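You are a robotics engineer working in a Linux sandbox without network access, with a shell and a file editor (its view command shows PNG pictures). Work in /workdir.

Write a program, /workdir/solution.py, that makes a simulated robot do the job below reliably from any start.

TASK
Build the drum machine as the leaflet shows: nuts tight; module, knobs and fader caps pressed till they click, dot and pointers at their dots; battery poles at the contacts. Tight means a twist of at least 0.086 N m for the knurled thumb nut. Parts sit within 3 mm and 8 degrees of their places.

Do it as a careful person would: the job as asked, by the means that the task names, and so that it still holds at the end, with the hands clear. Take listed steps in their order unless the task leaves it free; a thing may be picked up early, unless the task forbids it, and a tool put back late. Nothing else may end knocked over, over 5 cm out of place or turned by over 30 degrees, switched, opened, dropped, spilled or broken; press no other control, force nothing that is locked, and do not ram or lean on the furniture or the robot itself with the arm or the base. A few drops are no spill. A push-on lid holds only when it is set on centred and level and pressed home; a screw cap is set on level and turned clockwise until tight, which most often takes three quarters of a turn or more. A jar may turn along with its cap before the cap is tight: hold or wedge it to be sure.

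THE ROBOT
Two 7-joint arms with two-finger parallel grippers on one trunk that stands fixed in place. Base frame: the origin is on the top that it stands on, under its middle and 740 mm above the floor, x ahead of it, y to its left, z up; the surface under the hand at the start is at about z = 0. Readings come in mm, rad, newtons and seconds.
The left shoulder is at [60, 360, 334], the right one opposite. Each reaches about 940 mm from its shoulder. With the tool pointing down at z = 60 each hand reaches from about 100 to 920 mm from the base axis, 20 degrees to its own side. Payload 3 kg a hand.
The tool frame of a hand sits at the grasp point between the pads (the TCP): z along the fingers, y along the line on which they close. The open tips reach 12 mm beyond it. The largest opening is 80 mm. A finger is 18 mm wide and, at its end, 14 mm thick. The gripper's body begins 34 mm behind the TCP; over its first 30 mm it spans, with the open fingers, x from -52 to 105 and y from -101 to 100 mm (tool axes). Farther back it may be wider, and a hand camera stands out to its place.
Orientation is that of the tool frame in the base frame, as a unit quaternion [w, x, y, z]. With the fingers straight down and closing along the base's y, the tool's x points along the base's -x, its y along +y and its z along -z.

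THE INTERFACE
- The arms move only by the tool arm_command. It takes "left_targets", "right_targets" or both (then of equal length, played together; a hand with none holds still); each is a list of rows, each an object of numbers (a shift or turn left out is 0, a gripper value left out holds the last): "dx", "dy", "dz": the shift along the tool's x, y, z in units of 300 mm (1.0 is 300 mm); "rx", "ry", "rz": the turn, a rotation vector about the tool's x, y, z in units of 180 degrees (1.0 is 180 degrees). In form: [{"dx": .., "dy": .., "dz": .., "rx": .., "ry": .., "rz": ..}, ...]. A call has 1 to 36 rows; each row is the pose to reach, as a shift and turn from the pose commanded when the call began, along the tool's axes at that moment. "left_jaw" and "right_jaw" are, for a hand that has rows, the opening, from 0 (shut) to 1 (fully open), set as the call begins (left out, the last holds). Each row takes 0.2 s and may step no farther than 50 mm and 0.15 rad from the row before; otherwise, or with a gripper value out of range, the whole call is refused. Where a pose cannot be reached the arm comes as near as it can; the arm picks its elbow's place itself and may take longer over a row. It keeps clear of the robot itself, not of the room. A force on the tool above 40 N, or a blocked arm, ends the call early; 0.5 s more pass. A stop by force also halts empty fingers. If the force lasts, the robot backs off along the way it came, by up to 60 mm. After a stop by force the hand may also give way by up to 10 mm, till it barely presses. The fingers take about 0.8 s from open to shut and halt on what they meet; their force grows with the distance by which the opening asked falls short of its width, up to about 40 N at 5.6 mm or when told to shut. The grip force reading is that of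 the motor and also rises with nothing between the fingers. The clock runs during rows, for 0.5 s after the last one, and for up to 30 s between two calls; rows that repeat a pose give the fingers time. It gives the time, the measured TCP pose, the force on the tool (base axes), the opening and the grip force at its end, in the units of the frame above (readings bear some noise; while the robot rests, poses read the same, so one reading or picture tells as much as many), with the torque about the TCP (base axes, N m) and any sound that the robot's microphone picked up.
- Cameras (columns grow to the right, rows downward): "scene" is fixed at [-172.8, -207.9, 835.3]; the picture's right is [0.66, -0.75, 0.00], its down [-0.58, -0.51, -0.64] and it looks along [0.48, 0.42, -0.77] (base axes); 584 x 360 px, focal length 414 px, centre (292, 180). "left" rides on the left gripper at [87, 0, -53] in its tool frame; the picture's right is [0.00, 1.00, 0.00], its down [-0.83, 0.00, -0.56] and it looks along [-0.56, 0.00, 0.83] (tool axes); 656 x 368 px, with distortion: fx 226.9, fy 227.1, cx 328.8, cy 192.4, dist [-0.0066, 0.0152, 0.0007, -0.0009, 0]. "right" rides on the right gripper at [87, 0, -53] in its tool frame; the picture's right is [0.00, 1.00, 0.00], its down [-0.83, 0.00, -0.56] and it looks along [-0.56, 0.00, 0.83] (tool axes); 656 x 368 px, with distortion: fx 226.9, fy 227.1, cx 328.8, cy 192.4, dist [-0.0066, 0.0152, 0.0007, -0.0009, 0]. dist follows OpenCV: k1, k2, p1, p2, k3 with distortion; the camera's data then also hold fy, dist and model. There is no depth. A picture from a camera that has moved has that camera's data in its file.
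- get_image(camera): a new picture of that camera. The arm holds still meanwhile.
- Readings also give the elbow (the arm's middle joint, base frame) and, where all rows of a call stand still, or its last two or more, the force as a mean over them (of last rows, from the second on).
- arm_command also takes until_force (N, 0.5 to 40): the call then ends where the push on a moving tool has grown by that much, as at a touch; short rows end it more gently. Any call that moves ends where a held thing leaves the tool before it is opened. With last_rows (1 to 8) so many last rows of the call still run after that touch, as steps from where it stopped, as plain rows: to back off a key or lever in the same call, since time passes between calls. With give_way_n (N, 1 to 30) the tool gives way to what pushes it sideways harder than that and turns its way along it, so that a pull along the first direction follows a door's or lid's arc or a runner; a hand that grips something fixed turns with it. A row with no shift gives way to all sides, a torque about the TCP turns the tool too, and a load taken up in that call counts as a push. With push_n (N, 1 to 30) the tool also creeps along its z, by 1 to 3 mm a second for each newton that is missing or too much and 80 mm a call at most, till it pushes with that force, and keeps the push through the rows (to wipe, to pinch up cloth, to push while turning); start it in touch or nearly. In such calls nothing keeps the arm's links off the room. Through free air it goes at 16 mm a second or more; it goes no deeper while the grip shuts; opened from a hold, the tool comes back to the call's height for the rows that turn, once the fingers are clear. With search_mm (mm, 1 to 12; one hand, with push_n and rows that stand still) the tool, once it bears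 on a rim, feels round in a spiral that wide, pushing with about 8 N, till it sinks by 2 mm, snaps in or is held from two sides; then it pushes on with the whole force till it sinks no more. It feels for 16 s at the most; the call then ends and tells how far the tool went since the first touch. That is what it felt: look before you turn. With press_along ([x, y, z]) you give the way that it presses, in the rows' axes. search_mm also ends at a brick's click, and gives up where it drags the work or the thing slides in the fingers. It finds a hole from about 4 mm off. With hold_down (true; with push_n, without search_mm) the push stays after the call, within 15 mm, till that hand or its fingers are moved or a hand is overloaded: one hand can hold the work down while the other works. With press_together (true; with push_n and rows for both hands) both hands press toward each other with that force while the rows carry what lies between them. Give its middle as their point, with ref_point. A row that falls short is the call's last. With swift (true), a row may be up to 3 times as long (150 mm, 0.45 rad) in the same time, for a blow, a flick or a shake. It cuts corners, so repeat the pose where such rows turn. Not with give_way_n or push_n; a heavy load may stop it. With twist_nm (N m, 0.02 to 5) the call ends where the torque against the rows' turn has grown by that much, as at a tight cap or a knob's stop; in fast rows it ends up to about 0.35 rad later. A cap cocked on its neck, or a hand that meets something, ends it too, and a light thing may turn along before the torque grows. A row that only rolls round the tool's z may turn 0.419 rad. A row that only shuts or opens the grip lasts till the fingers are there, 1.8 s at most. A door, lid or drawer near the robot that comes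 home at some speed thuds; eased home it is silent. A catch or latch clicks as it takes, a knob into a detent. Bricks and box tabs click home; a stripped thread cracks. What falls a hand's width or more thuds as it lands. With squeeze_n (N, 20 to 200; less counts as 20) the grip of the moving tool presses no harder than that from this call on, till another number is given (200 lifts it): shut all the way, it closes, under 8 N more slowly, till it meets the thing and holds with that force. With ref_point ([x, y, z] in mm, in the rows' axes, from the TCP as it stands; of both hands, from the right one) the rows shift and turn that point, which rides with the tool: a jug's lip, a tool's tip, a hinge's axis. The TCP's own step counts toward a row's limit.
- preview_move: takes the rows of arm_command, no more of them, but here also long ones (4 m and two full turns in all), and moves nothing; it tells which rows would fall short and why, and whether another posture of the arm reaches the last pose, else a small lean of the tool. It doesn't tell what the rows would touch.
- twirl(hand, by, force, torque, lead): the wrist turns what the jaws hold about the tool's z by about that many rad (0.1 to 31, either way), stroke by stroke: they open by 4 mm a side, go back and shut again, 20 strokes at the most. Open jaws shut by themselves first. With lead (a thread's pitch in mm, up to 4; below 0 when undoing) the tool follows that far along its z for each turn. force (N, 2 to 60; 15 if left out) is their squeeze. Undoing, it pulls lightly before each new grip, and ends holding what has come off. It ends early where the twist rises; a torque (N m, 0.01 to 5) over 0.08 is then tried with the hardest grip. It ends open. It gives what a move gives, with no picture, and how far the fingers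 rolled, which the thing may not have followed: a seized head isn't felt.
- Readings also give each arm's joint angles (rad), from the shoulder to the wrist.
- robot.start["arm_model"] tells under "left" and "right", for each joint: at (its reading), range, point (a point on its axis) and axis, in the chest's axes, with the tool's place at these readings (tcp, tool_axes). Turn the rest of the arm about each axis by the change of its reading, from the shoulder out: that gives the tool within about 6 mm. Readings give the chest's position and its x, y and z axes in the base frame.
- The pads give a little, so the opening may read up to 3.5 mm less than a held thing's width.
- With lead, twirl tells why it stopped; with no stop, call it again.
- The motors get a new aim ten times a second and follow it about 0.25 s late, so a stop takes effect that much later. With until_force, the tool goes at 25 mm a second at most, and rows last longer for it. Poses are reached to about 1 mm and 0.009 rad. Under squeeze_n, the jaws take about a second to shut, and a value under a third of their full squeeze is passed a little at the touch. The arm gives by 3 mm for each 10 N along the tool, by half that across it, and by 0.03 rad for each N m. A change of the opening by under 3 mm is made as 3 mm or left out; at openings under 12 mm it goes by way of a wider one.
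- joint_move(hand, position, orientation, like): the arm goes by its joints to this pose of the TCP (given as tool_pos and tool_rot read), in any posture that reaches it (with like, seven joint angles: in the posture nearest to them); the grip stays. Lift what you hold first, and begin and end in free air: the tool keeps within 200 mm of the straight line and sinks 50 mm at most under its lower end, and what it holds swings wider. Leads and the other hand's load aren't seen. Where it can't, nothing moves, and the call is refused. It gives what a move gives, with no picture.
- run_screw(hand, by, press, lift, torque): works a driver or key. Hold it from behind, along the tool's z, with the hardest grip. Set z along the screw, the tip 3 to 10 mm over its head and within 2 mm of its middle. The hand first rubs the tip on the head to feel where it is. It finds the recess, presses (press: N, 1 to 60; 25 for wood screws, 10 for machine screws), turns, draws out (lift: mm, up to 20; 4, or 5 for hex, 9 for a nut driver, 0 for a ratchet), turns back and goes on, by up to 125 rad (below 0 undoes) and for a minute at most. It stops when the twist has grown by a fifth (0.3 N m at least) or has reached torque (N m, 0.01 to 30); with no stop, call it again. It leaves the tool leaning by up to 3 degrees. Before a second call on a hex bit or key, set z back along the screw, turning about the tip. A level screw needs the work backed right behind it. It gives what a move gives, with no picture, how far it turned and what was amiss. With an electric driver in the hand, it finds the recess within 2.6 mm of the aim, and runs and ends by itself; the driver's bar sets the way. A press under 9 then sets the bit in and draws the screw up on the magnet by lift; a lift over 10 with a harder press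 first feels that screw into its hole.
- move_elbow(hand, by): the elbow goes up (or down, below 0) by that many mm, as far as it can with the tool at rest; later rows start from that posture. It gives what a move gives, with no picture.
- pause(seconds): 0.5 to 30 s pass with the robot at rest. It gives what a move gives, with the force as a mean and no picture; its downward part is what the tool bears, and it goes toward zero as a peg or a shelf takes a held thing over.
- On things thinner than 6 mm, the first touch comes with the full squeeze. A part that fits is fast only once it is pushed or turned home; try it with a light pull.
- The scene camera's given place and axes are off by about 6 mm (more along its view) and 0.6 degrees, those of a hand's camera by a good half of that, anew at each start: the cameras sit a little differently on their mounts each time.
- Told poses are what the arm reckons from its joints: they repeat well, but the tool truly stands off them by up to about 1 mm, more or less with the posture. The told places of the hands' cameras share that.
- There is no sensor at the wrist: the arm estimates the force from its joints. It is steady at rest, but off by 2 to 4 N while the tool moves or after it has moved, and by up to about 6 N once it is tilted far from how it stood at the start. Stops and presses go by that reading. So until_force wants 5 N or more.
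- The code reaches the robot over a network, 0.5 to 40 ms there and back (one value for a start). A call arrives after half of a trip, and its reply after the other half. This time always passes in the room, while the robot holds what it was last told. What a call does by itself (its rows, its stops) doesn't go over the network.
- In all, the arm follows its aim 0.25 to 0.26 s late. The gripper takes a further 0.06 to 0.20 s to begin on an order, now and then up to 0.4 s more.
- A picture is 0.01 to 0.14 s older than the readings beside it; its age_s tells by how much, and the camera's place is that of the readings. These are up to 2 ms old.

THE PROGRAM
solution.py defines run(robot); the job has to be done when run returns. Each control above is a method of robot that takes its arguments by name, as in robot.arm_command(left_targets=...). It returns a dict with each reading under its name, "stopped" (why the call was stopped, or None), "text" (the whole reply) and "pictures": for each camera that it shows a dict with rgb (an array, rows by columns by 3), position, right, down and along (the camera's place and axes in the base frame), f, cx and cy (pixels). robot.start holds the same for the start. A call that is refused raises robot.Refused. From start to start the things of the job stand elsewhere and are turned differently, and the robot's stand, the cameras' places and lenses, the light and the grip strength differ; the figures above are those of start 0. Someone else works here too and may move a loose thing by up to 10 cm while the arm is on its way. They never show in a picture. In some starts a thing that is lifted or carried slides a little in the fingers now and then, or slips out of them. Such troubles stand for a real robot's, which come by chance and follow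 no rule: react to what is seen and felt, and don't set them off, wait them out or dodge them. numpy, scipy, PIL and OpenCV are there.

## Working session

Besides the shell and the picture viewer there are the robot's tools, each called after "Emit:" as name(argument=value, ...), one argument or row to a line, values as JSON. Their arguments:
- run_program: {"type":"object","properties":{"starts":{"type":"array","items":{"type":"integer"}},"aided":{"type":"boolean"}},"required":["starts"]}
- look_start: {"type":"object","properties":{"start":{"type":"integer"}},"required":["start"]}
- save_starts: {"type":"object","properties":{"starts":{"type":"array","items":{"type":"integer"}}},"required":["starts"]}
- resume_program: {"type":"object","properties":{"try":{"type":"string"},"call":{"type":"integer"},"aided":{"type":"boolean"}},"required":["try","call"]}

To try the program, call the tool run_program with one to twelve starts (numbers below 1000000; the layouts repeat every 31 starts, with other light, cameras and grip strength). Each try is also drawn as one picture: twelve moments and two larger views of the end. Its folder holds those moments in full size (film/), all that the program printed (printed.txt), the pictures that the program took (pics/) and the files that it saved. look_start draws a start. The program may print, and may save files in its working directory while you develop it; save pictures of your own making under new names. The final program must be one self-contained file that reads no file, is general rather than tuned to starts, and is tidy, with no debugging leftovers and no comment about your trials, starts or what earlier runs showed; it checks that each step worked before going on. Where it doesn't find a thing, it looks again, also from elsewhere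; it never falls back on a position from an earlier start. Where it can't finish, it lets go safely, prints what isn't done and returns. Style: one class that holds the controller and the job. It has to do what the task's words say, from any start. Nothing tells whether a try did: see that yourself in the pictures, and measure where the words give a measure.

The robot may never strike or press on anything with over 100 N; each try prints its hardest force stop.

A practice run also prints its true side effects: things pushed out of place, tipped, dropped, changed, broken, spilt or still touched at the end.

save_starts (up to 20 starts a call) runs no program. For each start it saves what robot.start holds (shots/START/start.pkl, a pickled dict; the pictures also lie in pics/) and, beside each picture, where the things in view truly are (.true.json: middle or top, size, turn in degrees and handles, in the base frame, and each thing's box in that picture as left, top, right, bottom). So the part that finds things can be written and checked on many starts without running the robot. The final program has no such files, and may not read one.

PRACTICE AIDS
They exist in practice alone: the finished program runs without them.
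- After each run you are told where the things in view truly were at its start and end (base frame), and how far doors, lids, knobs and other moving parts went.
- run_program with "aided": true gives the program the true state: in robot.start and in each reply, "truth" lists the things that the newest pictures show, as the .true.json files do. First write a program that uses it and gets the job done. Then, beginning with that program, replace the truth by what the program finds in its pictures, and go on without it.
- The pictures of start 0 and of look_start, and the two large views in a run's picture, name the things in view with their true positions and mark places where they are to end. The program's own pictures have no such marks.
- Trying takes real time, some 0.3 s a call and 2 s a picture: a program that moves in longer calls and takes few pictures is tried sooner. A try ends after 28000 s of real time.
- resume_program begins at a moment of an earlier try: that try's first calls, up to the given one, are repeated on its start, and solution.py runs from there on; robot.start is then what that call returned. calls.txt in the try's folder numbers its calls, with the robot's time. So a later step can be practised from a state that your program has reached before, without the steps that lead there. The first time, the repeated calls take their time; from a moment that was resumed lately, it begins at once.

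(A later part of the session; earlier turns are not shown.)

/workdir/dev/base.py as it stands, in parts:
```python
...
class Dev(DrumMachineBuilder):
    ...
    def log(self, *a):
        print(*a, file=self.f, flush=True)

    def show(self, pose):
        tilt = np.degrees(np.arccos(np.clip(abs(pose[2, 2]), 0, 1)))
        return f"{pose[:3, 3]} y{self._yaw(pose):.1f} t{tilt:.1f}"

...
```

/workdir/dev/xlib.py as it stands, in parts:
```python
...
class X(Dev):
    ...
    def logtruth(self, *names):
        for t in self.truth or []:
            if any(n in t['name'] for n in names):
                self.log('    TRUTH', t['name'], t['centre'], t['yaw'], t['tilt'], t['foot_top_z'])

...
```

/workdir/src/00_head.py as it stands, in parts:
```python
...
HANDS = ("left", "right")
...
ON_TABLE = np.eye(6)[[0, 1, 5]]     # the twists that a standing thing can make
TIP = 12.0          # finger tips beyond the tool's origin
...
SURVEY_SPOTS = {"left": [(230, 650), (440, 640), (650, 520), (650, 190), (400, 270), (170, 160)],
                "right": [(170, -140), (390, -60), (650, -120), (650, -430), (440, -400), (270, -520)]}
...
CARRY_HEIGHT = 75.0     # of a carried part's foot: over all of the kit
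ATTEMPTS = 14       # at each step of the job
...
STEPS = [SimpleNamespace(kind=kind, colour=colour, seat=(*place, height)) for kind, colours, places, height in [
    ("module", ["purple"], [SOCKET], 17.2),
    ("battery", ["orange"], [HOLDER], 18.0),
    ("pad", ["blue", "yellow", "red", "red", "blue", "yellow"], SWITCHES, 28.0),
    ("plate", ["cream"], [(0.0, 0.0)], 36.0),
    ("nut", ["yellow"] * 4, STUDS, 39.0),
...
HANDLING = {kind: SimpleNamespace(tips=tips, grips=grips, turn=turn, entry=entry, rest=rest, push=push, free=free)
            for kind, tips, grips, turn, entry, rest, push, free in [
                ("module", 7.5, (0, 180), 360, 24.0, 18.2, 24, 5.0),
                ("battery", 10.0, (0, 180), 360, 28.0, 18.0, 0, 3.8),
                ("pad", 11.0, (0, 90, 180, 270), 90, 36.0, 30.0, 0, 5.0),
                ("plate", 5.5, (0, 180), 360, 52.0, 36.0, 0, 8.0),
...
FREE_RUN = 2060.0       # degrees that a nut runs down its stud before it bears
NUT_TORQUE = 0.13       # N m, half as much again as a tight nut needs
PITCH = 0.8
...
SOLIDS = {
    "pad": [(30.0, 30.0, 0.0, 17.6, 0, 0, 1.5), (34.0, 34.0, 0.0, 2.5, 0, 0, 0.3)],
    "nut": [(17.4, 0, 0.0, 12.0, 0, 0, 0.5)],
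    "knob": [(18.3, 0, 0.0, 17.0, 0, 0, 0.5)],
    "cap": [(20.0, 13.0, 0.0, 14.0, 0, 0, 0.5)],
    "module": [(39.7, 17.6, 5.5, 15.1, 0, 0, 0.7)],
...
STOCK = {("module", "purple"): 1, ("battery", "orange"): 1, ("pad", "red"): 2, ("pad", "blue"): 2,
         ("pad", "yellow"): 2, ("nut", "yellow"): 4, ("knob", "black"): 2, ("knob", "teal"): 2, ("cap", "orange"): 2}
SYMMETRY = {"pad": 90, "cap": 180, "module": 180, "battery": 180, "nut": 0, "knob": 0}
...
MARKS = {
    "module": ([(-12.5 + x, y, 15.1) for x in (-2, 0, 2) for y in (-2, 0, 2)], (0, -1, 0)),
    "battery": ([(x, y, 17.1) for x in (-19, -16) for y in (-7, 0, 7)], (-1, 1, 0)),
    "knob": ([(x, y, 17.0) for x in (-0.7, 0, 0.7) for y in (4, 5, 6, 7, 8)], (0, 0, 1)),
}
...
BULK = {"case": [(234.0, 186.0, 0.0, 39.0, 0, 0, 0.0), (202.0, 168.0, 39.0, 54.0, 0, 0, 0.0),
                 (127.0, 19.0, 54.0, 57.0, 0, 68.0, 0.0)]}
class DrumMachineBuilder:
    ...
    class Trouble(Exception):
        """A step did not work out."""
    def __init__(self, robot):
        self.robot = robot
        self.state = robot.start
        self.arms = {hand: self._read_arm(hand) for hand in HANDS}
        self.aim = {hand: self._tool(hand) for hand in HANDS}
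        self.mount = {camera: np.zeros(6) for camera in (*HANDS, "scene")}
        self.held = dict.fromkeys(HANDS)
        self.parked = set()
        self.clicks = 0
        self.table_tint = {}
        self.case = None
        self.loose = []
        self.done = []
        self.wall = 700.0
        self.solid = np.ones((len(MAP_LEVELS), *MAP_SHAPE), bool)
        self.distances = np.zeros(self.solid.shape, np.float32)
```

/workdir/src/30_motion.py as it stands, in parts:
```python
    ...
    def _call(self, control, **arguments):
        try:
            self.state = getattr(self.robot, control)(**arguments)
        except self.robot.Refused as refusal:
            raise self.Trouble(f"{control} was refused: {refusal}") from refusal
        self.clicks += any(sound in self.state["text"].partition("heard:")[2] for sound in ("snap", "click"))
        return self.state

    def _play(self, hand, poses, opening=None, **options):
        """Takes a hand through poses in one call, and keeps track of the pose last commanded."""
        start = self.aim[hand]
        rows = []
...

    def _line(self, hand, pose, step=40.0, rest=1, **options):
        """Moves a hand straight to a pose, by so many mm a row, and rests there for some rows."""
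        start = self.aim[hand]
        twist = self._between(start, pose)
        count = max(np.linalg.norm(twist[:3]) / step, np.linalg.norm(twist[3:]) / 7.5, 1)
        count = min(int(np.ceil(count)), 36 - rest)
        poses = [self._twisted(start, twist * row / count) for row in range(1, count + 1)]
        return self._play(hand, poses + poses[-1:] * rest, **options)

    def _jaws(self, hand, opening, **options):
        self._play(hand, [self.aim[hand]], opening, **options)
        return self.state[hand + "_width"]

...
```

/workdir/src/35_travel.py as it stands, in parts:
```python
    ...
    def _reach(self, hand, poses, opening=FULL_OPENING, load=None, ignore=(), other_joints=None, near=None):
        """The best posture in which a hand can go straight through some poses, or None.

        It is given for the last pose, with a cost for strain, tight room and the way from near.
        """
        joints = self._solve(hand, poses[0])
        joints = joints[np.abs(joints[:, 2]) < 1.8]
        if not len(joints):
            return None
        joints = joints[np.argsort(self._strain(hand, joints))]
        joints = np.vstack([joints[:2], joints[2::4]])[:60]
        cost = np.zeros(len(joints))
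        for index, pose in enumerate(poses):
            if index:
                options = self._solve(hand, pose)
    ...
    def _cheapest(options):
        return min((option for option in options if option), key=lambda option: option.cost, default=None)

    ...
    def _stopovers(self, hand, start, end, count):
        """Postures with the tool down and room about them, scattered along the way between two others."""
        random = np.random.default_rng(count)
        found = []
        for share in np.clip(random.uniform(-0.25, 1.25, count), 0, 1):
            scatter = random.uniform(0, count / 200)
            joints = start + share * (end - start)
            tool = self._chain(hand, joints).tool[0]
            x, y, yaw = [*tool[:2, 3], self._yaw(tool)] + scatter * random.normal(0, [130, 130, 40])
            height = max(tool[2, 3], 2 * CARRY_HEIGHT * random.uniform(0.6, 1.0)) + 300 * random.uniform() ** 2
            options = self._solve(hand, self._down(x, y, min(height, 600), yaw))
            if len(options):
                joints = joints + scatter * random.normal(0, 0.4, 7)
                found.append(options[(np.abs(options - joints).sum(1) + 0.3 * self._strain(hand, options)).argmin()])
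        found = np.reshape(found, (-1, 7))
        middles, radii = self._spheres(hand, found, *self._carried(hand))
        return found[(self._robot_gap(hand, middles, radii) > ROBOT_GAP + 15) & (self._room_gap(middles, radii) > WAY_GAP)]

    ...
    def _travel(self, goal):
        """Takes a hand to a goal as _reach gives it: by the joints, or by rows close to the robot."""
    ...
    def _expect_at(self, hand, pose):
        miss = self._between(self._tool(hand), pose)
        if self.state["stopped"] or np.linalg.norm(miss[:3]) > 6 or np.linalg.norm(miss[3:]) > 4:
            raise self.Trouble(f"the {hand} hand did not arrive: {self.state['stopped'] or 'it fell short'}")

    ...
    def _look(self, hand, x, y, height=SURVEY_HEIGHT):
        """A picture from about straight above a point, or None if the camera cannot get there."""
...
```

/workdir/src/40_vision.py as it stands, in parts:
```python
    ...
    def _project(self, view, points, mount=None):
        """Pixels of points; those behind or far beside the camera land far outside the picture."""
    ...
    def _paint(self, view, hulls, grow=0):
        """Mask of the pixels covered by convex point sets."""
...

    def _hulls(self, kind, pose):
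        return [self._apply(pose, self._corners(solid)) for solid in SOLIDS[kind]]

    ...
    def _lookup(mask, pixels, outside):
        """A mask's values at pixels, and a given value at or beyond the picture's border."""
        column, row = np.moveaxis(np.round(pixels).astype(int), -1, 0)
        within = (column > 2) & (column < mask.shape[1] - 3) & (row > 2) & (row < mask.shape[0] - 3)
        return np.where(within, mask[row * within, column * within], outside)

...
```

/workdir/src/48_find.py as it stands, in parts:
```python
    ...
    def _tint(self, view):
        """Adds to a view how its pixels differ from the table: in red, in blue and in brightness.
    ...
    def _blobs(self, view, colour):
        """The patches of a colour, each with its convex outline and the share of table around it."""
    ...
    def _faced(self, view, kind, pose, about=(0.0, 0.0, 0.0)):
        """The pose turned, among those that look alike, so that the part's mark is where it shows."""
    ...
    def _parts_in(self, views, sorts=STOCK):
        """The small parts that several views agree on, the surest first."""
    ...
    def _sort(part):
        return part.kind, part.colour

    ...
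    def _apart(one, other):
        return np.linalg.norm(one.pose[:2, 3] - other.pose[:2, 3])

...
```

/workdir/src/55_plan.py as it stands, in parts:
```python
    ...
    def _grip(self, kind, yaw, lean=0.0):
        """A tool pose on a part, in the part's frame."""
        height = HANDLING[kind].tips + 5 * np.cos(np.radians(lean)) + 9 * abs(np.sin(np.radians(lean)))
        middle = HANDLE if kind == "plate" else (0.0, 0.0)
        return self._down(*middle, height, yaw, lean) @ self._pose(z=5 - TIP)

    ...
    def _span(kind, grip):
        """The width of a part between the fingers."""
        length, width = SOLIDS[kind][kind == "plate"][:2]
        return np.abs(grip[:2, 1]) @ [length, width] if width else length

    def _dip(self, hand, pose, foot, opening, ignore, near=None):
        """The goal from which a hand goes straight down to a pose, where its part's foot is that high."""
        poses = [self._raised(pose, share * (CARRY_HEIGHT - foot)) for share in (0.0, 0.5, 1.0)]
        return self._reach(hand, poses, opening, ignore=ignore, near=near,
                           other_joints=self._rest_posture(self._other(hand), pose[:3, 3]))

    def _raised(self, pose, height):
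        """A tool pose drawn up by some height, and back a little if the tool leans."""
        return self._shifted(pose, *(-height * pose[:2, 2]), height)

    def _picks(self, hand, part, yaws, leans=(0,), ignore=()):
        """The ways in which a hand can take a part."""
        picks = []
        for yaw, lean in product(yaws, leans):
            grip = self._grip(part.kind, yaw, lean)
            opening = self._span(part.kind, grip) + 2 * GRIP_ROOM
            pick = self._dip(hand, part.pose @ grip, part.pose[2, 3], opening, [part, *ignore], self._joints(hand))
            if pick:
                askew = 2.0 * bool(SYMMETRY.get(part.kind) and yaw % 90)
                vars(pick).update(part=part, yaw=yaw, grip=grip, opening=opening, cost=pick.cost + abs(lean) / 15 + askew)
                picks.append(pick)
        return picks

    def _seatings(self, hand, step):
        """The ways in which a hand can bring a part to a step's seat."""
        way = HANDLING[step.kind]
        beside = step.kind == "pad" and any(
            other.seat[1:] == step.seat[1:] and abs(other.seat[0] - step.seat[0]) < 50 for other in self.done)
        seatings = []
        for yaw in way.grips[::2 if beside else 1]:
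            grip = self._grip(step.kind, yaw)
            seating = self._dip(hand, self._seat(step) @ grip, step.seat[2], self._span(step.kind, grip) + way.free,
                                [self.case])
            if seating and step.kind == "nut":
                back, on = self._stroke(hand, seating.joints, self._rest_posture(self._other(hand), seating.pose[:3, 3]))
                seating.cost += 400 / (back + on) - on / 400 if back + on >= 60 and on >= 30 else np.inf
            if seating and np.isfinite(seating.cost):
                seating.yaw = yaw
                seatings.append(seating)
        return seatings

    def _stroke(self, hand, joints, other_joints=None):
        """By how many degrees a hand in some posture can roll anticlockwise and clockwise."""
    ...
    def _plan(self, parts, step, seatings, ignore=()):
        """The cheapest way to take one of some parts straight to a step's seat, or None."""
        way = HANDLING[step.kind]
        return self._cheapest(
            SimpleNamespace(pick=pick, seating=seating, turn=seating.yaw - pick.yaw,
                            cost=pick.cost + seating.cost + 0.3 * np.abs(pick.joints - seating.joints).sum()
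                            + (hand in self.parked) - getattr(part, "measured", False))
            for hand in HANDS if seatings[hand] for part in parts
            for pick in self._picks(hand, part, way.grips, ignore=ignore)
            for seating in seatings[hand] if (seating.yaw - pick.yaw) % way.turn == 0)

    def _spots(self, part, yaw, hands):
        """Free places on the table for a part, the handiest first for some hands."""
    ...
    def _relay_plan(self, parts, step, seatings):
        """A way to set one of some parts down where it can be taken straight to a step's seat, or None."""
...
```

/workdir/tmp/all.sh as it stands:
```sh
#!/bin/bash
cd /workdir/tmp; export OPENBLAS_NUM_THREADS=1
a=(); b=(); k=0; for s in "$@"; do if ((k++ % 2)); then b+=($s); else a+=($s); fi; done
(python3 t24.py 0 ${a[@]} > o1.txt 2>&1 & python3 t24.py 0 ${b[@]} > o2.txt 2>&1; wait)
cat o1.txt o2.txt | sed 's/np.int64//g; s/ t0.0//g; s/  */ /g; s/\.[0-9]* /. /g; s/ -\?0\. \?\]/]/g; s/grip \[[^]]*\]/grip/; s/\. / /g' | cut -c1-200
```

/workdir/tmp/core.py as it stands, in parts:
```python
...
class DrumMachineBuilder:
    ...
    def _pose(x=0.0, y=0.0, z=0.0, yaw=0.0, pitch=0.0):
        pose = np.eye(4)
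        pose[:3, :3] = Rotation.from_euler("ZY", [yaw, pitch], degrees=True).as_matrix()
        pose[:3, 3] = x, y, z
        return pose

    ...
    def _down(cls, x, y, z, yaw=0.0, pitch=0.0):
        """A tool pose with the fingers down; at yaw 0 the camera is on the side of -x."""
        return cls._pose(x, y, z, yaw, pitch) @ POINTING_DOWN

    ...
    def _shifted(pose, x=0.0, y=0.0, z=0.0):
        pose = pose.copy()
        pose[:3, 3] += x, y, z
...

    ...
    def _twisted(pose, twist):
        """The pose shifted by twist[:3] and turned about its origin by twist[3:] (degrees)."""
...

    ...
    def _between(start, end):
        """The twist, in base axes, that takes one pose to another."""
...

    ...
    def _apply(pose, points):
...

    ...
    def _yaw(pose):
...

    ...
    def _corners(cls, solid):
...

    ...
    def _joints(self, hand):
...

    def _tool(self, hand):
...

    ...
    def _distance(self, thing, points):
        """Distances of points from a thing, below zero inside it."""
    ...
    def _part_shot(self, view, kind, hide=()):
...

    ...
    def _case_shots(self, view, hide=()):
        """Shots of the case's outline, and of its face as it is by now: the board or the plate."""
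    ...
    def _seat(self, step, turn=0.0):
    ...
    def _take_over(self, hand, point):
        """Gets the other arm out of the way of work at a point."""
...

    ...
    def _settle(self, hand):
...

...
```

```bash
cd /workdir && python3 - <<'EOF'
import re
def sub(f,a,b,n=1):
    s=open(f).read(); assert a in s,(f,a); open(f,'w').write(s.replace(a,b,n))
sub('src/35_travel.py',"joints = joints[np.abs(joints[:, 2]) < 1.8]","joints = joints[(np.abs(joints[:, 2]) < 1.8) & (joints[:, 1] > -0.9)]")
sub('src/30_motion.py','''        self.clicks += any(sound in self.state["text"].partition("heard:")[2] for sound in ("snap", "click"))
''','''        self.clicks += any(sound in self.state["text"].partition("heard:")[2] for sound in ("snap", "click"))
        for hand, held in self.held.items():
            if held and (self.state[hand + "_width"] < held.width - 5 or "left the tool" in str(self.state["stopped"])):
                self.held[hand], self.lost = None, SimpleNamespace(thing=held.thing, hand=hand)
                raise self.Trouble(f"the {held.thing.kind} slipped out of the fingers")
''')
sub('src/30_motion.py','''    def _line(self, hand, pose, step=40.0, rest=1, **options):
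        """Moves a hand straight to a pose, by so many mm a row, and rests there for some rows."""
        start = self.aim[hand]
        twist = self._between(start, pose)
        count = max(np.linalg.norm(twist[:3]) / step, np.linalg.norm(twist[3:]) / 7.5, 1)
        count = min(int(np.ceil(count)), 36 - rest)
        poses = [self._twisted(start, twist * row / count) for row in range(1, count + 1)]
        return self._play(hand, poses + poses[-1:] * rest, **options)
''','''    def _line(self, hand, *corners, step=40.0, rest=1, **options):
        """Moves a hand straight from pose to pose, by so many mm a row, and rests at the last for some rows."""
        poses = []
        for start, end in zip((self.aim[hand], *corners), corners):
            twist = self._between(start, end)
            count = int(np.ceil(max(np.linalg.norm(twist[:3]) / step, np.linalg.norm(twist[3:]) / 7.5, 1)))
            poses += [self._twisted(start, twist * row / count) for row in range(1, count + 1)]
        return self._play(hand, poses + poses[-1:] * rest, **options)

    def _align(self, hand, pose):
        """Brings a hand level with a pose more closely than one move does, by coming in anew where it is off."""
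        for _ in range(8):
            miss = self._between(self._tool(hand), pose)[:2]
            off = np.abs(miss) > 0.25
            if not off.any():
                return
            aim = self._shifted(self.aim[hand], *(0.4 * miss * off))
            self._play(hand, [self._shifted(aim, *(-3.0 * np.sign(miss) * off)), aim, aim])
''')
sub('src/00_head.py',"        self.parked = set()\n","        self.lost = None\n        self.parked = set()\n")
sub('src/55_plan.py','''                vars(pick).update(part=part, yaw=yaw, grip=grip, opening=opening, cost=pick.cost + abs(lean) / 15 + askew)''',
'''                vars(pick).update(part=part, yaw=yaw, lean=lean, grip=grip, opening=opening,
                                  cost=pick.cost + abs(lean) / 15 + askew)''')
sub('src/55_plan.py','''    def _seatings(self, hand, step):
        """The ways in which a hand can bring a part to a step's seat."""
        way = HANDLING[step.kind]
        beside = step.kind == "pad" and any(
            other.seat[1:] == step.seat[1:] and abs(other.seat[0] - step.seat[0]) < 50 for other in self.done)
        seatings = []
        for yaw in way.grips[::2 if beside else 1]:
            grip = self._grip(step.kind, yaw)
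            seating = self._dip(hand, self._seat(step) @ grip, step.seat[2], self._span(step.kind, grip) + way.free,
                                [self.case])
''','''    def _seatings(self, hand, step):
        """The ways in which a hand can bring a part to a step's seat: the one that it holds, or any."""
        way, held = HANDLING[step.kind], self.held[hand]
        beside = step.kind == "pad" and any(
            other.seat[1:] == step.seat[1:] and abs(other.seat[0] - step.seat[0]) < 50 for other in self.done)
        if held:
            grips = [self._pose(yaw=turn) @ np.linalg.inv(held.pose) for turn in range(0, 360, way.turn)]
        else:
            grips = [self._grip(step.kind, yaw) for yaw in way.grips]
        seatings = []
        for grip in grips:
            if beside and abs(grip[0, 1]) > 0.5:
                continue
            seating = self._dip(hand, self._seat(step) @ grip, step.seat[2], self._span(step.kind, grip) + way.free,
                                [self.case], self._joints(hand) if held else None)
''')
sub('src/55_plan.py',"                seating.yaw = yaw\n","                seating.grip, seating.yaw = grip, round(self._yaw(grip))\n")
sub('src/55_plan.py',"SimpleNamespace(pick=pick, seating=seating, turn=seating.yaw - pick.yaw,\n                            cost=","SimpleNamespace(pick=pick, seating=seating, spot=None,\n                            cost=")
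sub('src/48_find.py','''        found = []
        for colour in sorted({colour for _, colour in sorts}):
            for blob in self._blobs(view, colour):
                for kind in''','''        case = self._paint(view, self._hulls("case", self.case.pose, BULK))
        found = []
        for colour in sorted({colour for _, colour in sorts}):
            for blob in self._blobs(view, colour):
                if self._lookup(case, blob.middle, False):
                    continue
                for kind in''')
sub('src/40_vision.py','''    def _hulls(self, kind, pose):
        return [self._apply(pose, self._corners(solid)) for solid in SOLIDS[kind]]''','''    def _hulls(self, kind, pose, shapes=SOLIDS):
        return [self._apply(pose, self._corners(solid)) for solid in shapes[kind]]''')
EOF
cat > src/60_watch.py <<'EOF'

    # ------------------------------------------------------------------ keeping track

    def _missing(self, sort):
        """How many parts of a sort are not accounted for."""
        known = self.loose + self.done + [held.thing for held in self.held.values() if held]
        return STOCK.get(sort, 1) - sum(self._sort(thing) == sort for thing in known)

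    def _update(self, view):
        """Brings the small parts' places up to date with a picture: someone may have moved one."""
        def plain(part):
            pixel = self._project(view, part.pose[:3, 3] + [0, 0, 8])
            steep = np.linalg.norm(view.centre - part.pose[:3, 3]) < 2 * view.centre[2]
            return steep and not self._lookup(view.fingers, pixel, True)

        seen = list(filter(plain, self._parts_in([view])))
        for part in [part for part in self.loose if part.kind != "plate" and plain(part)]:
            same = [other for other in seen if self._sort(other) == self._sort(part) and self._apart(other, part) < 16]
            seen = [other for other in seen if self._distance(part, other.pose[:3, 3]) > 6
                    and not any(other is one for one in same)]
            if same and self._apart(same[0], part) > 3:
                part.pose, part.measured = self._alike(part.kind, same[0].pose, part.pose), False
            elif not same and self._lookup(view.table, self._project(view, part.pose[:3, 3] + [0, 0, 8]), False):
                self._forget(part)
        self.loose += [part for part in seen if part.score > 0.6 and self._missing(self._sort(part)) > -1
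                       and self._missing(self._sort(part)) + sum(self._sort(other) == self._sort(part) for other in self.loose)]

    def _forget(self, part):
        self.loose = [other for other in self.loose if other is not part]

    def _alike(self, kind, pose, like):
        """Of the poses that are all one for a kind of part, the one turned most like another."""
        turn = HANDLING[kind].turn if kind != "nut" else 1e-3
        return pose @ self._pose(yaw=turn * np.round((self._yaw(like) - self._yaw(pose)) / turn))

    def _outlined(self, view, kind, pose, reaches):
        """Fits the outline of a part that stands on the table, and turns the part by its mark."""
        freedoms = ON_TABLE if SYMMETRY.get(kind, 1) else ON_TABLE[:2]
        shots = [self._part_shot(view, kind)]
        fit = self._fit(shots, pose, freedoms, reaches)
        if kind in MARKS:
            faced = self._faced(self._tint(view), kind, fit.pose, (*SOLIDS[kind][0][4:6], 0.0))
            fit = self._fit(shots, faced, freedoms, (2,))
        return fit

    def _measure(self, view, part):
        """Finds just how a part lies, or forgets it if it is not where it was thought to be."""
        fit = self._outlined(view, part.kind, part.pose, (7, 5, 3, 2))
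        if fit.share < 0.5:
            self._forget(part)
            raise self.Trouble(f"the {part.colour} {part.kind} is no longer there")
        part.pose, part.measured = fit.pose, True

    def _track_case(self, view, hide=()):
        """Finds just how the case stands, for the hand that took a picture over it; gives how far it moved."""
        shots = self._case_shots(view, hide)
        fit = self._fit(shots, self.case.pose, ON_TABLE, (6, 4, 2, 2))
        if fit.share < 0.4:
            self._find_case(view.camera)
            return np.inf
        if any(step.kind == "plate" for step in self.done):
            fit = self._fit(shots[:1], fit.pose, ON_TABLE, (2, 2), stiffness=2.0)
        moved = np.abs(self._between(self.case.pose, fit.pose)).max()
        self.case.pose = fit.pose
        return moved

    def _find_case(self, hand):
        """Looks for the case from high above, near its last place."""
        x, y = self.case.pose[:2, 3]
        for dx, dy in ((0, 0), (80, -80), (80, 80)):
            view = self._look(hand, x + dx, y + dy)
            case = view and self._find_large("case", [view])
            if case:
                self.case.pose = case.pose
                return
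        raise self.Trouble("the case is not to be seen")

    def _search(self, sort, first=()):
        """Looks for a missing part of some sort: from some spots first, then all over the table."""
        spots = [*first, *((hand, *spot) for hand in sorted(HANDS, key=self.parked.__contains__)
                           for spot in SURVEY_SPOTS[hand])]
        for hand, *spot in spots:
            self._take_over(hand, np.array(spot))
            view = self._look(hand, *spot)
            if view and sort[0] == "plate":
                self.loose += filter(None, [self._find_large("plate", [view])])
            elif view:
                self._update(view)
            if self._missing(sort) <= 0:
                return
EOF
cat > src/65_handle.py <<'EOF'

    # ------------------------------------------------------------------ handling

    def _view_from(self, goal):
        """Takes a hand to a goal and gives its camera's picture from there."""
        self._take_over(goal.hand, goal.pose[:3, 3])
        self._travel(goal)
        self._settle(goal.hand)
        return self._snap(goal.hand)

    def _hover(self, pick):
        """Brings a hand over a part and measures it; tells whether it can be taken as planned."""
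        part, planned = pick.part, pick.part.pose
        view = self._view_from(pick)
        self._update(view)
        if not any(part is other for other in self.loose):
            return False
        self._measure(view, part)
        change = self._between(planned, part.pose)
        return (np.linalg.norm(change[:3]) < 20 and abs(change[5]) < 12
                and bool(self._picks(pick.hand, part, [pick.yaw], [pick.lean])))

    def _grasp(self, pick):
        """Takes a part from the table, finds how it sits in the fingers and lifts it."""
        hand, part = pick.hand, pick.part
        grip = part.pose @ pick.grip
        self._line(hand, self._raised(grip, CARRY_HEIGHT - 10), grip, opening=pick.opening, until_force=12)
        part.measured = False
        self._expect_at(hand, grip)
        width = self._jaws(hand, 0, squeeze_n=200)
        square = self._pose(yaw=pick.yaw - 90 * round(pick.yaw / 90)) if SYMMETRY.get(part.kind) else np.eye(4)
        if abs(width + 1.2 - self._span(part.kind, np.linalg.inv(square) @ pick.grip)) > 2.5:
            raise self.Trouble(f"the fingers did not shut on the {part.kind}")
        tool = self._tool(hand)
        middle = self._apply(part.pose, [*pick.grip[:2, 3] * (part.kind == "plate"), 0.0])
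        guess = self._shifted(part.pose @ square, *(tool[:3, 1] * (tool[:3, 1] @ (tool[:3, 3] - middle)) * [1, 1, 0]))
        fit = self._outlined(self._snap(hand), part.kind, guess, (4, 3, 2))
        part.pose = fit.pose if fit.share > 0.5 else guess
        self._forget(part)
        self.held[hand] = SimpleNamespace(thing=part, pose=np.linalg.inv(tool) @ part.pose, width=width)
        self._line(hand, self._raised(self.aim[hand], CARRY_HEIGHT), rest=0)

    def _check_hold(self, view):
        """Follows a part that has slid or turned in the fingers."""
        held = self.held[view.camera]
        kind, pose = held.thing.kind, view.tool @ held.pose
        x, y, z = view.tool[:3, :3].T
        slides = [[*x, 0, 0, 0], [*z, 0, 0, 0], [0, 0, 0, *y]]
        fit = self._fit([self._part_shot(view, kind)], pose, np.eye(6) if kind == "plate" else slides,
                        (8, 5, 3, 2) if kind == "plate" else (5, 3, 2), stiffness=0.1 if kind == "plate" else 5.0)
        if kind == "plate":
            pose = fit.pose
        if kind == "knob":
            pose = self._faced(self._tint(view), kind, pose)
        held.pose = np.linalg.inv(view.tool) @ pose

    def _let_go(self, hand, free):
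        """Opens the fingers by so much and draws them straight up."""
        self.held[hand] = None
        self._jaws(hand, self.state[hand + "_width"] + free)
        self._draw_up(hand)

    def _draw_up(self, hand):
        self.aim[hand] = self._tool(hand)
        height = CARRY_HEIGHT + 22 - self.aim[hand][2, 3]
        if height > 5:
            self._line(hand, self._raised(self.aim[hand], max(height, 30)), rest=1)
            self.aim[hand] = self._tool(hand)

    def _set_down(self, hand, spots):
        """Stands what a hand holds on the table, at the first of some spots that it can reach."""
        held = self.held[hand]
        for spot in spots:
            pose = spot @ np.linalg.inv(held.pose)
            goal = self._dip(hand, pose, 0.0, held.width + 10, (), self._joints(hand))
            if goal:
                self._update(self._view_from(goal))
                if self._dip(hand, pose, 0.0, held.width + 10, ()):
                    self._line(hand, self._raised(pose, 10), until_force=12, rest=0)
                    self._expect_at(hand, self._raised(pose, 10))
                    self._line(hand, self._raised(pose, -1), step=2.5, until_force=8)
                    held.thing.pose = spot
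                    self.loose.append(held.thing)
                    return self._let_go(hand, 8.0)
        raise self.Trouble(f"there is no room to set the {held.thing.kind} down")

    def _put_aside(self, hand):
        held = self.held[hand]
        yaw = self._yaw(self._tool(hand) @ held.pose)
        self._set_down(hand, (spot for turn in (0, 45, -45, 90, -90) for spot in self._spots(held.thing, yaw + turn, [hand])))

    def _foot(self, hand):
        """The height of the foot of what a hand holds."""
        return (self._tool(hand) @ self.held[hand].pose)[2, 3]

    def _insert(self, hand, step, grip):
        """Lowers the part in a hand onto its seat, feeling for the way in if it bears on a rim."""
        way = HANDLING[step.kind]
        pose = self._seat(step) @ grip
        over = self._shifted(pose, z=way.entry + 4 - step.seat[2])
        self._line(hand, self._shifted(pose, z=CARRY_HEIGHT - 4 - step.seat[2]), over, until_force=12)
        self._expect_at(hand, over)
        if step.kind != "pad":
            self._align(hand, over)
        self._line(hand, self._shifted(self.aim[hand], z=way.rest - 0.7 - way.entry - 4), step=2.5, until_force=9)
        if self._foot(hand) > way.rest + 1.8 and step.kind not in ("pad", "plate"):
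            self._play(hand, [self.aim[hand]] * 3, push_n=8, search_mm=3)
        if self._foot(hand) > way.rest + 1.8:
            raise self.Trouble(f"the {step.kind} does not go into its seat")

    def _press(self, hand, step):
        """Presses the part in a hand till it clicks."""
        clicks = self.clicks
        for more in (0, 6):
            self._play(hand, [self.aim[hand]] * 10, push_n=HANDLING[step.kind].push + more)
            if self.clicks > clicks:
                return
        raise self.Trouble(f"the {step.kind} does not click")

    def _roll(self, hand, pose, opening, wait, **options):
        """Rolls a hand to a yaw about a vertical axis, both given as (x, y, z, yaw), once the jaws have had time."""
        start = self.aim[hand]
        *place, yaw, turn = pose
        count = int(np.ceil(abs(turn) / 23.5))
        end = self._down(*place, yaw)
        rows = [self._twisted(end, np.r_[0, 0, 0, 0, 0, turn * (row / count - 1)]) for row in range(1, count + 1)]
        self._play(hand, [start] * wait + rows, opening, **options)
        self._expect_at(hand, end)

    def _screw(self, hand, step):
        """Runs the nut in a hand down its stud in strokes of the wrist, and tightens it."""
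        back, on = self._stroke(hand, self._joints(hand))
        nut = (self._tool(hand) @ self.held[hand].pose)[:3, 3]
        yaw = self._yaw(self.aim[hand])
        self._roll(hand, (*self.aim[hand][:3, 3], yaw - on, -on), None, 0)
        self.held[hand] = None
        axis = (*nut[:2], step.seat[2] + HANDLING["nut"].tips + TIP)
        opening = SOLIDS["nut"][0][0] + HANDLING["nut"].free
        self._jaws(hand, opening)
        self._line(hand, self._down(*axis, yaw - on), rest=0)
        run = on
        while run < FREE_RUN:
            turn = min(back + on, max(FREE_RUN - run, 30))
            self._roll(hand, (*axis, yaw - on + turn, turn), opening, 1)
            self._roll(hand, (*axis, yaw - on, -turn), 0, 2, squeeze_n=20)
            if self.state[hand + "_width"] < 10:
                raise self.Trouble("the nut is not on its stud")
            run += turn
        turn = min(back + on, 150)
        while run < FREE_RUN + 1000:
            self._roll(hand, (*axis, yaw - on + turn, turn), opening, 1)
            self._call("twirl", hand=hand, by=np.radians(turn), torque=NUT_TORQUE, lead=PITCH)
            self.aim[hand] = self._tool(hand)
            if "torque asked" in self.state["text"]:
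                return
            run += turn
        raise self.Trouble("the nut does not get tight")
EOF
cat > src/70_job.py <<'EOF'

    # ------------------------------------------------------------------ the job

    def _fetch(self, step):
        """Takes up a part for a step, in a grip that can bring it to its seat; gives the hand."""
        sort = self._sort(step)
        for _ in range(8):
            if not any(self._sort(part) == sort for part in self.loose):
                self._search(sort)
            parts = [part for part in self.loose if self._sort(part) == sort]
            if not parts:
                raise self.Trouble(f"no {step.colour} {step.kind} is to be seen")
            seatings = {hand: self._seatings(hand, step) for hand in HANDS}
            if not any(seatings.values()):
                raise self.Trouble(f"neither hand can reach the {step.kind}'s seat")
            plan = self._plan(parts, step, seatings) or self._relay_plan(parts, step, seatings)
            if not plan:
                raise self.Trouble(f"neither hand can take the {step.kind}")
            hand = plan.pick.hand
            if step.kind == "plate" and plan.spot is None and self.gauged != hand:
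                if self._track_case(self._view_from(plan.seating)) > 10:
                    continue
                self.gauged = hand
            if self._hover(plan.pick):
                self._grasp(plan.pick)
                if plan.spot is None:
                    return hand
                self._set_down(hand, [plan.spot])
        raise self.Trouble(f"the {step.kind} is not where it is seen")

    def _deliver(self, hand, step):
        """Brings the part in a hand over its seat; gives the tool's pose on the part as it is to sit."""
        held = self.held[hand]
        for _ in range(3):
            seating = self._cheapest(self._seatings(hand, step))
            if not seating:
                self._put_aside(hand)
                raise self.Trouble(f"the {step.kind} has to be taken anew")
            turn = seating.grip @ held.pose
            view = self._view_from(seating)
            self._check_hold(view)
            if step.kind == "plate" or self._track_case(view, self._hulls(step.kind, view.tool @ held.pose)) < 10:
                return turn @ np.linalg.inv(held.pose)
        raise self.Trouble("the case does not stay in its place")

    def _verify(self, hand, step):
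        pass

    def _attempt(self, step):
        hand = next((hand for hand in HANDS if self.held[hand]), None) or self._fetch(step)
        self._insert(hand, step, self._deliver(hand, step))
        if HANDLING[step.kind].push:
            self._press(hand, step)
        if step.kind == "nut":
            self._screw(hand, step)
        self._let_go(hand, HANDLING[step.kind].free)
        self._verify(hand, step)

    def _recover(self):
        """Gets the hands up and free after some trouble, and looks for what has slipped out of them."""
        self.gauged = None
        for hand in HANDS:
            if not self.held[hand] and self._tool(hand)[2, 3] < CARRY_HEIGHT:
                self.aim[hand] = self._tool(hand)
                self._jaws(hand, self.state[hand + "_width"] + 5)
            self._draw_up(hand)
        lost, self.lost = self.lost, None
        if lost:
            x, y = self._tool(lost.hand)[:2, 3]
            self._search(self._sort(lost.thing), [(lost.hand, x, y, 300.0)])

    def _complete(self, action, *arguments):
        """Tries something till it works, and recovers in between."""
        for attempt in range(ATTEMPTS):
            try:
                if attempt:
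                    self._recover()
                return action(*arguments)
            except self.Trouble:
                if attempt == ATTEMPTS - 1:
                    raise

    def build(self):
        """Does the whole job, or as much of it as it can."""
        try:
            self._survey()
            for step in STEPS:
                self._complete(self._attempt, step)
                self.done.append(step)
        except self.Trouble as trouble:
            print(f"Stopped: {trouble}. Not done:", ", ".join(f"{step.colour} {step.kind}" for step in STEPS[len(self.done):]))
        for hand in HANDS:
            self._draw_up(hand)

EOF
python3 - <<'EOF'
def sub(f,a,b,n=1):
    s=open(f).read(); assert a in s,(f,a); open(f,'w').write(s.replace(a,b,n))
sub('/workdir/src/00_head.py',"        self.lost = None\n","        self.lost = None\n        self.gauged = None\n")
EOF
cat > dev/full.py <<'EOF'


class E(X):
    MAXTROUBLE = 12

    def _fit(self, shots, pose, freedoms, reaches, mount=None, **k):
        f = super()._fit(shots, pose, freedoms, reaches, mount, **k)
        if mount is not None: self.log('CAL', len(shots), self.show(f.pose), f.mount, f.matched, round(f.share, 2))
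        elif not self.quiet: self.log('    fit', len(shots), len(freedoms), self.show(f.pose), 'd', self._between(pose, f.pose), f.matched, round(f.share, 2))
        return f
    quiet = False
    troubles = 0

    def _find_large(self, kind, views):
        self.quiet = True
        try: r = super()._find_large(kind, views)
        finally: self.quiet = False
        self.log('FOUND', kind, r and (self.show(r.pose), r.score))
        return r

    def _survey(self):
        self.tag = 'survey'
        super()._survey()
        self.logtruth('case')
        pickle.dump(dict(mount=self.mount, case=self.case, loose=self.loose, solid=self.solid, distances=self.distances.astype(np.float16), wall=self.wall, table_tint=self.table_tint), open('world.pkl', 'wb'))
        self.log('LOOSE', len(self.loose), [(p.kind, p.colour, round(float(p.score), 1)) for p in self.loose if p.score < 1.5 or p.colour == 'black'])

    def _snap(self, camera):
        v = super()._snap(camera)
        k = self.pics[-1]; k.case = self.case and self.case.pose.copy(); k.done = len(self.done)
        k.held = self.held.get(camera) and (self.held[camera].thing.kind, self.held[camera].pose.copy())
        k.loose = [(p.kind, p.colour, p.pose.copy()) for p in self.loose]
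        return v

    def guard(self, name, f, *a):
        try:
            return f(*a)
        except self.Trouble as e:
            self.log('TROUBLE', name, e, '@', [l.name for l in traceback.extract_tb(e.__traceback__)][2:]); self.troubles += 1
            if self.troubles > self.MAXTROUBLE: raise RuntimeError('too many troubles')
            raise

    def _attempt(self, step):
        self.log(f'STEP {len(self.done)} {step.kind} {step.colour} t{self.state["clock"]:.0f} real {time.time() - self.t0:.0f} call {self.ncall}')
        self.guard('attempt', super()._attempt, step)

    def _recover(self):
        self.tag = 'recover'
        if self.lost:
            self.log('SLIP', self.lost.thing.kind, 'from', self.lost.thing.pose[:2, 3], 'at', self._tool(self.lost.hand)[:3, 3])
            kind = self.lost.thing.kind
            self.guard('recover', super()._recover); self.logtruth(kind)
        else:
            self.guard('recover', super()._recover)

    def _update(self, view):
        before = [(p, p.pose.copy()) for p in self.loose]
        super()._update(view)
        for p, pose in before:
            if not any(p is o for o in self.loose): self.log('GONE', p.kind, p.colour, pose[:2, 3])
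            elif np.abs(pose - p.pose).max() > 6: self.log('MOVED', p.kind, p.colour, pose[:2, 3], p.pose[:2, 3])
        for p in self.loose:
            if not any(p is o for o, _ in before): self.log('NEW', p.kind, p.colour, p.pose[:2, 3], round(p.score, 2))

    def _hover(self, pick):
        self.tag = 'hover ' + pick.part.kind
        self.log('  HOVER', pick.hand, self.show(pick.part.pose), 'grip', pick.yaw, pick.lean, 'cost', round(pick.cost, 1))
        return super()._hover(pick)

    def _grasp(self, pick):
        self.tag = 'grasp ' + pick.part.kind
        super()._grasp(pick)
        self.log('  HELD', self.show(np.linalg.inv(self.held[pick.hand].pose)))

    def _deliver(self, hand, step):
        self.tag = 'seat ' + step.kind
        return super()._deliver(hand, step)

    def _set_down(self, hand, spots):
        self.tag = 'setdown'; self.log('RELAY', hand, self.held[hand].thing.kind)
        return super()._set_down(hand, spots)

    def _align(self, hand, pose):
        super()._align(hand, pose); self.log('  ALIGNED', self._between(self._tool(hand), pose))

    def _insert(self, hand, step, grip):
        try: super()._insert(hand, step, grip)
        finally:
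            if self.held[hand]: self.log('  INSERTED', step.kind, 'foot-rest', round(self._foot(hand) - HANDLING[step.kind].rest, 1), 'off', self._between(self._seat(step) @ grip, self._tool(hand)))

    def _verify(self, hand, step):
        self.tag = 'verify ' + step.kind
        self._snap(hand)
        seat = self._seat(step)[:2, 3]
        for t in self.truth or []:
            if 'case' in t['name'] or np.hypot(*(seat - t['centre'][:2])) < 15 and step.kind in t['name']:
                self.log('    TRUTH', t['name'], t['centre'], t['yaw'], t['tilt'], t['foot_top_z'])
        super()._verify(hand, step)


JOB = E
EOF
./build.sh dev/xlib.py dev/full.py
(cd tmp; ./all.sh 0 2 10 12)
```

```text
1822 solution.py
 0 battery orange RELAY left [464 356.] y-48 grip y-90 -> [420 460.] y-48 [l1] [l1] [l1] [l3] left cost 3 pick [420 460.] q5 0.0->1.2
 0 pad blue [l4] [r2] [l1] [r1r] right cost 2 pick [133 75.] q5 0.0->-0.0
 0 pad blue RELAY right [477 -61.] y24 grip y180 t15 -> [500 -40.] y24 [r2r] [r1 tilt15] [r1 tilt15] [l1] [r1r] right cost 1 pick [500 -40.] q5 -0.0->-0.0
 0 plate cream [r3] [l2] [l4] left cost 7 pick [223 587.] q5 2.4->1.1
 0 nut yellow [r1 tilt31] [l1]
 from [ 181 -122 90 ] y-60 [ 1 0 -1 2 -2 -0 -1.87] rob 100 room 34 tame True
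 to [244 372 90 ] y-150 [ 0 1 1 1 -1 1 -1.89] rob 38 room 20 tame True
 direct rob -99 room -102 tame False other [ 0 -0 0 1 0 2.] held True
 TROUBLE the right hand has no clear way
0 llrrrrrrllrr!rrrlrr case [319 280.] y-90 cpu 18
 10 battery orange [l2] [l2] left cost 4 pick [525 606.] q5 0.0->2.5
 10 pad blue [l4] [r2] [l1r] [r2r] right cost 3 pick [ 73 153.] q5 -0.2->-0.0
 10 pad red RELAY left [489 320.] y66 grip y-90 -> [440 60.] y66 [r2] [l2] [l1] [l2] [r2] [l1] [r2r] right cost 3 pick [440 60.] q5 0.0->-0.3
 10 pad yellow RELAY right [159 187.] y18 grip y120 -> [220 80.] y18 [l1r] [r1r] [r1] [r1] [l1] [r1] right cost 0 pick [220 80.] q5 0.0->-0.0
 10 plate cream [r2] [l2] [l1r] left cost 7 pick [221 545.] q5 2.9->2.6
 10 nut yellow TROUBLE no seating
 10 knob black TROUBLE no relay [array([ 410.25, -710.93])]
 10 cap orange RELAY right [450 268.] y114 grip y-90 t15 -> [460 260.] y114 [l1r] [r1 tilt14] [r1 tilt15] [r1 tilt15] [l1] [r1] right cost 1 pick [460 260.] q5 0.0->0.0
10 llrrrrrrllrr!rr!rrr case [319 284.] y-89 cpu 15
 2 plate cream [r2] [l2] [l1r] left cost 6 pick [141 624.] q5 2.4->2.6
 2 nut yellow TROUBLE no seating
2 lrrrrrrrllrr!rrrrrr case [319 285.] y-90 cpu 8
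 12 module purple RELAY left [478 481.] y84 grip y-90 -> [340 60.] y84 [l2] [l1] [l1] [l1] left cost 2 pick [340 60.] q5 -0.0->0.0
 12 battery orange [l1] [l2] left cost 4 pick [398 452.] q5 -0.0->-2.5
 12 pad blue RELAY left [365 -80.] y6 grip y-90 t15 -> [320 0.] y6 [r1] [l1 tilt24] [r1] [l1 tilt15] [l2] [r2] [l1] [r1] right cost 2 pick [320.] q5 -0.0->-0.0
 12 pad red RELAY right [172 255.] y30 grip y120 -> [360 40.] y30 [l1] [r1r] [r1r] [r1] [l1] [r1r] right cost 1 pick [360 40.] q5 0.0->-0.3
 12 pad blue RELAY left [ 79 -18.] y60 grip y-90 t48 -> [300 -20.] y150 [r2r] [l2] [r1] [l1 tilt48] [l2] [r2] [l1] [r1r] right cost 3 pick [300 -20.] q5 -0.0->0.0
 12 pad yellow [l1r] [r2r] [l1] [r1r tilt31] right cost 4 pick [111 -96.] q5 2.4->0.0
 12 plate cream [r2] [l2] [l4r] left cost 7 pick [246 573.] q5 2.3->1.0
 12 nut yellow [l1] [r1] [l1] [r2r] right cost 12 pick [185 77.] q5 -0.0->-1 stroke ((25), (80))
 12 cap orange RELAY right [391 130.] y60 grip y-0 t15 -> [400 80.] y60 [l1r] [r1 tilt15] [r1 tilt15] [r1 tilt14] [r1] right cost 0 pick [400 80.] q5 -0.0->0.0
12 llrrrrrrllrrrrrrrrr case [322 280.] y-89 cpu 21
```

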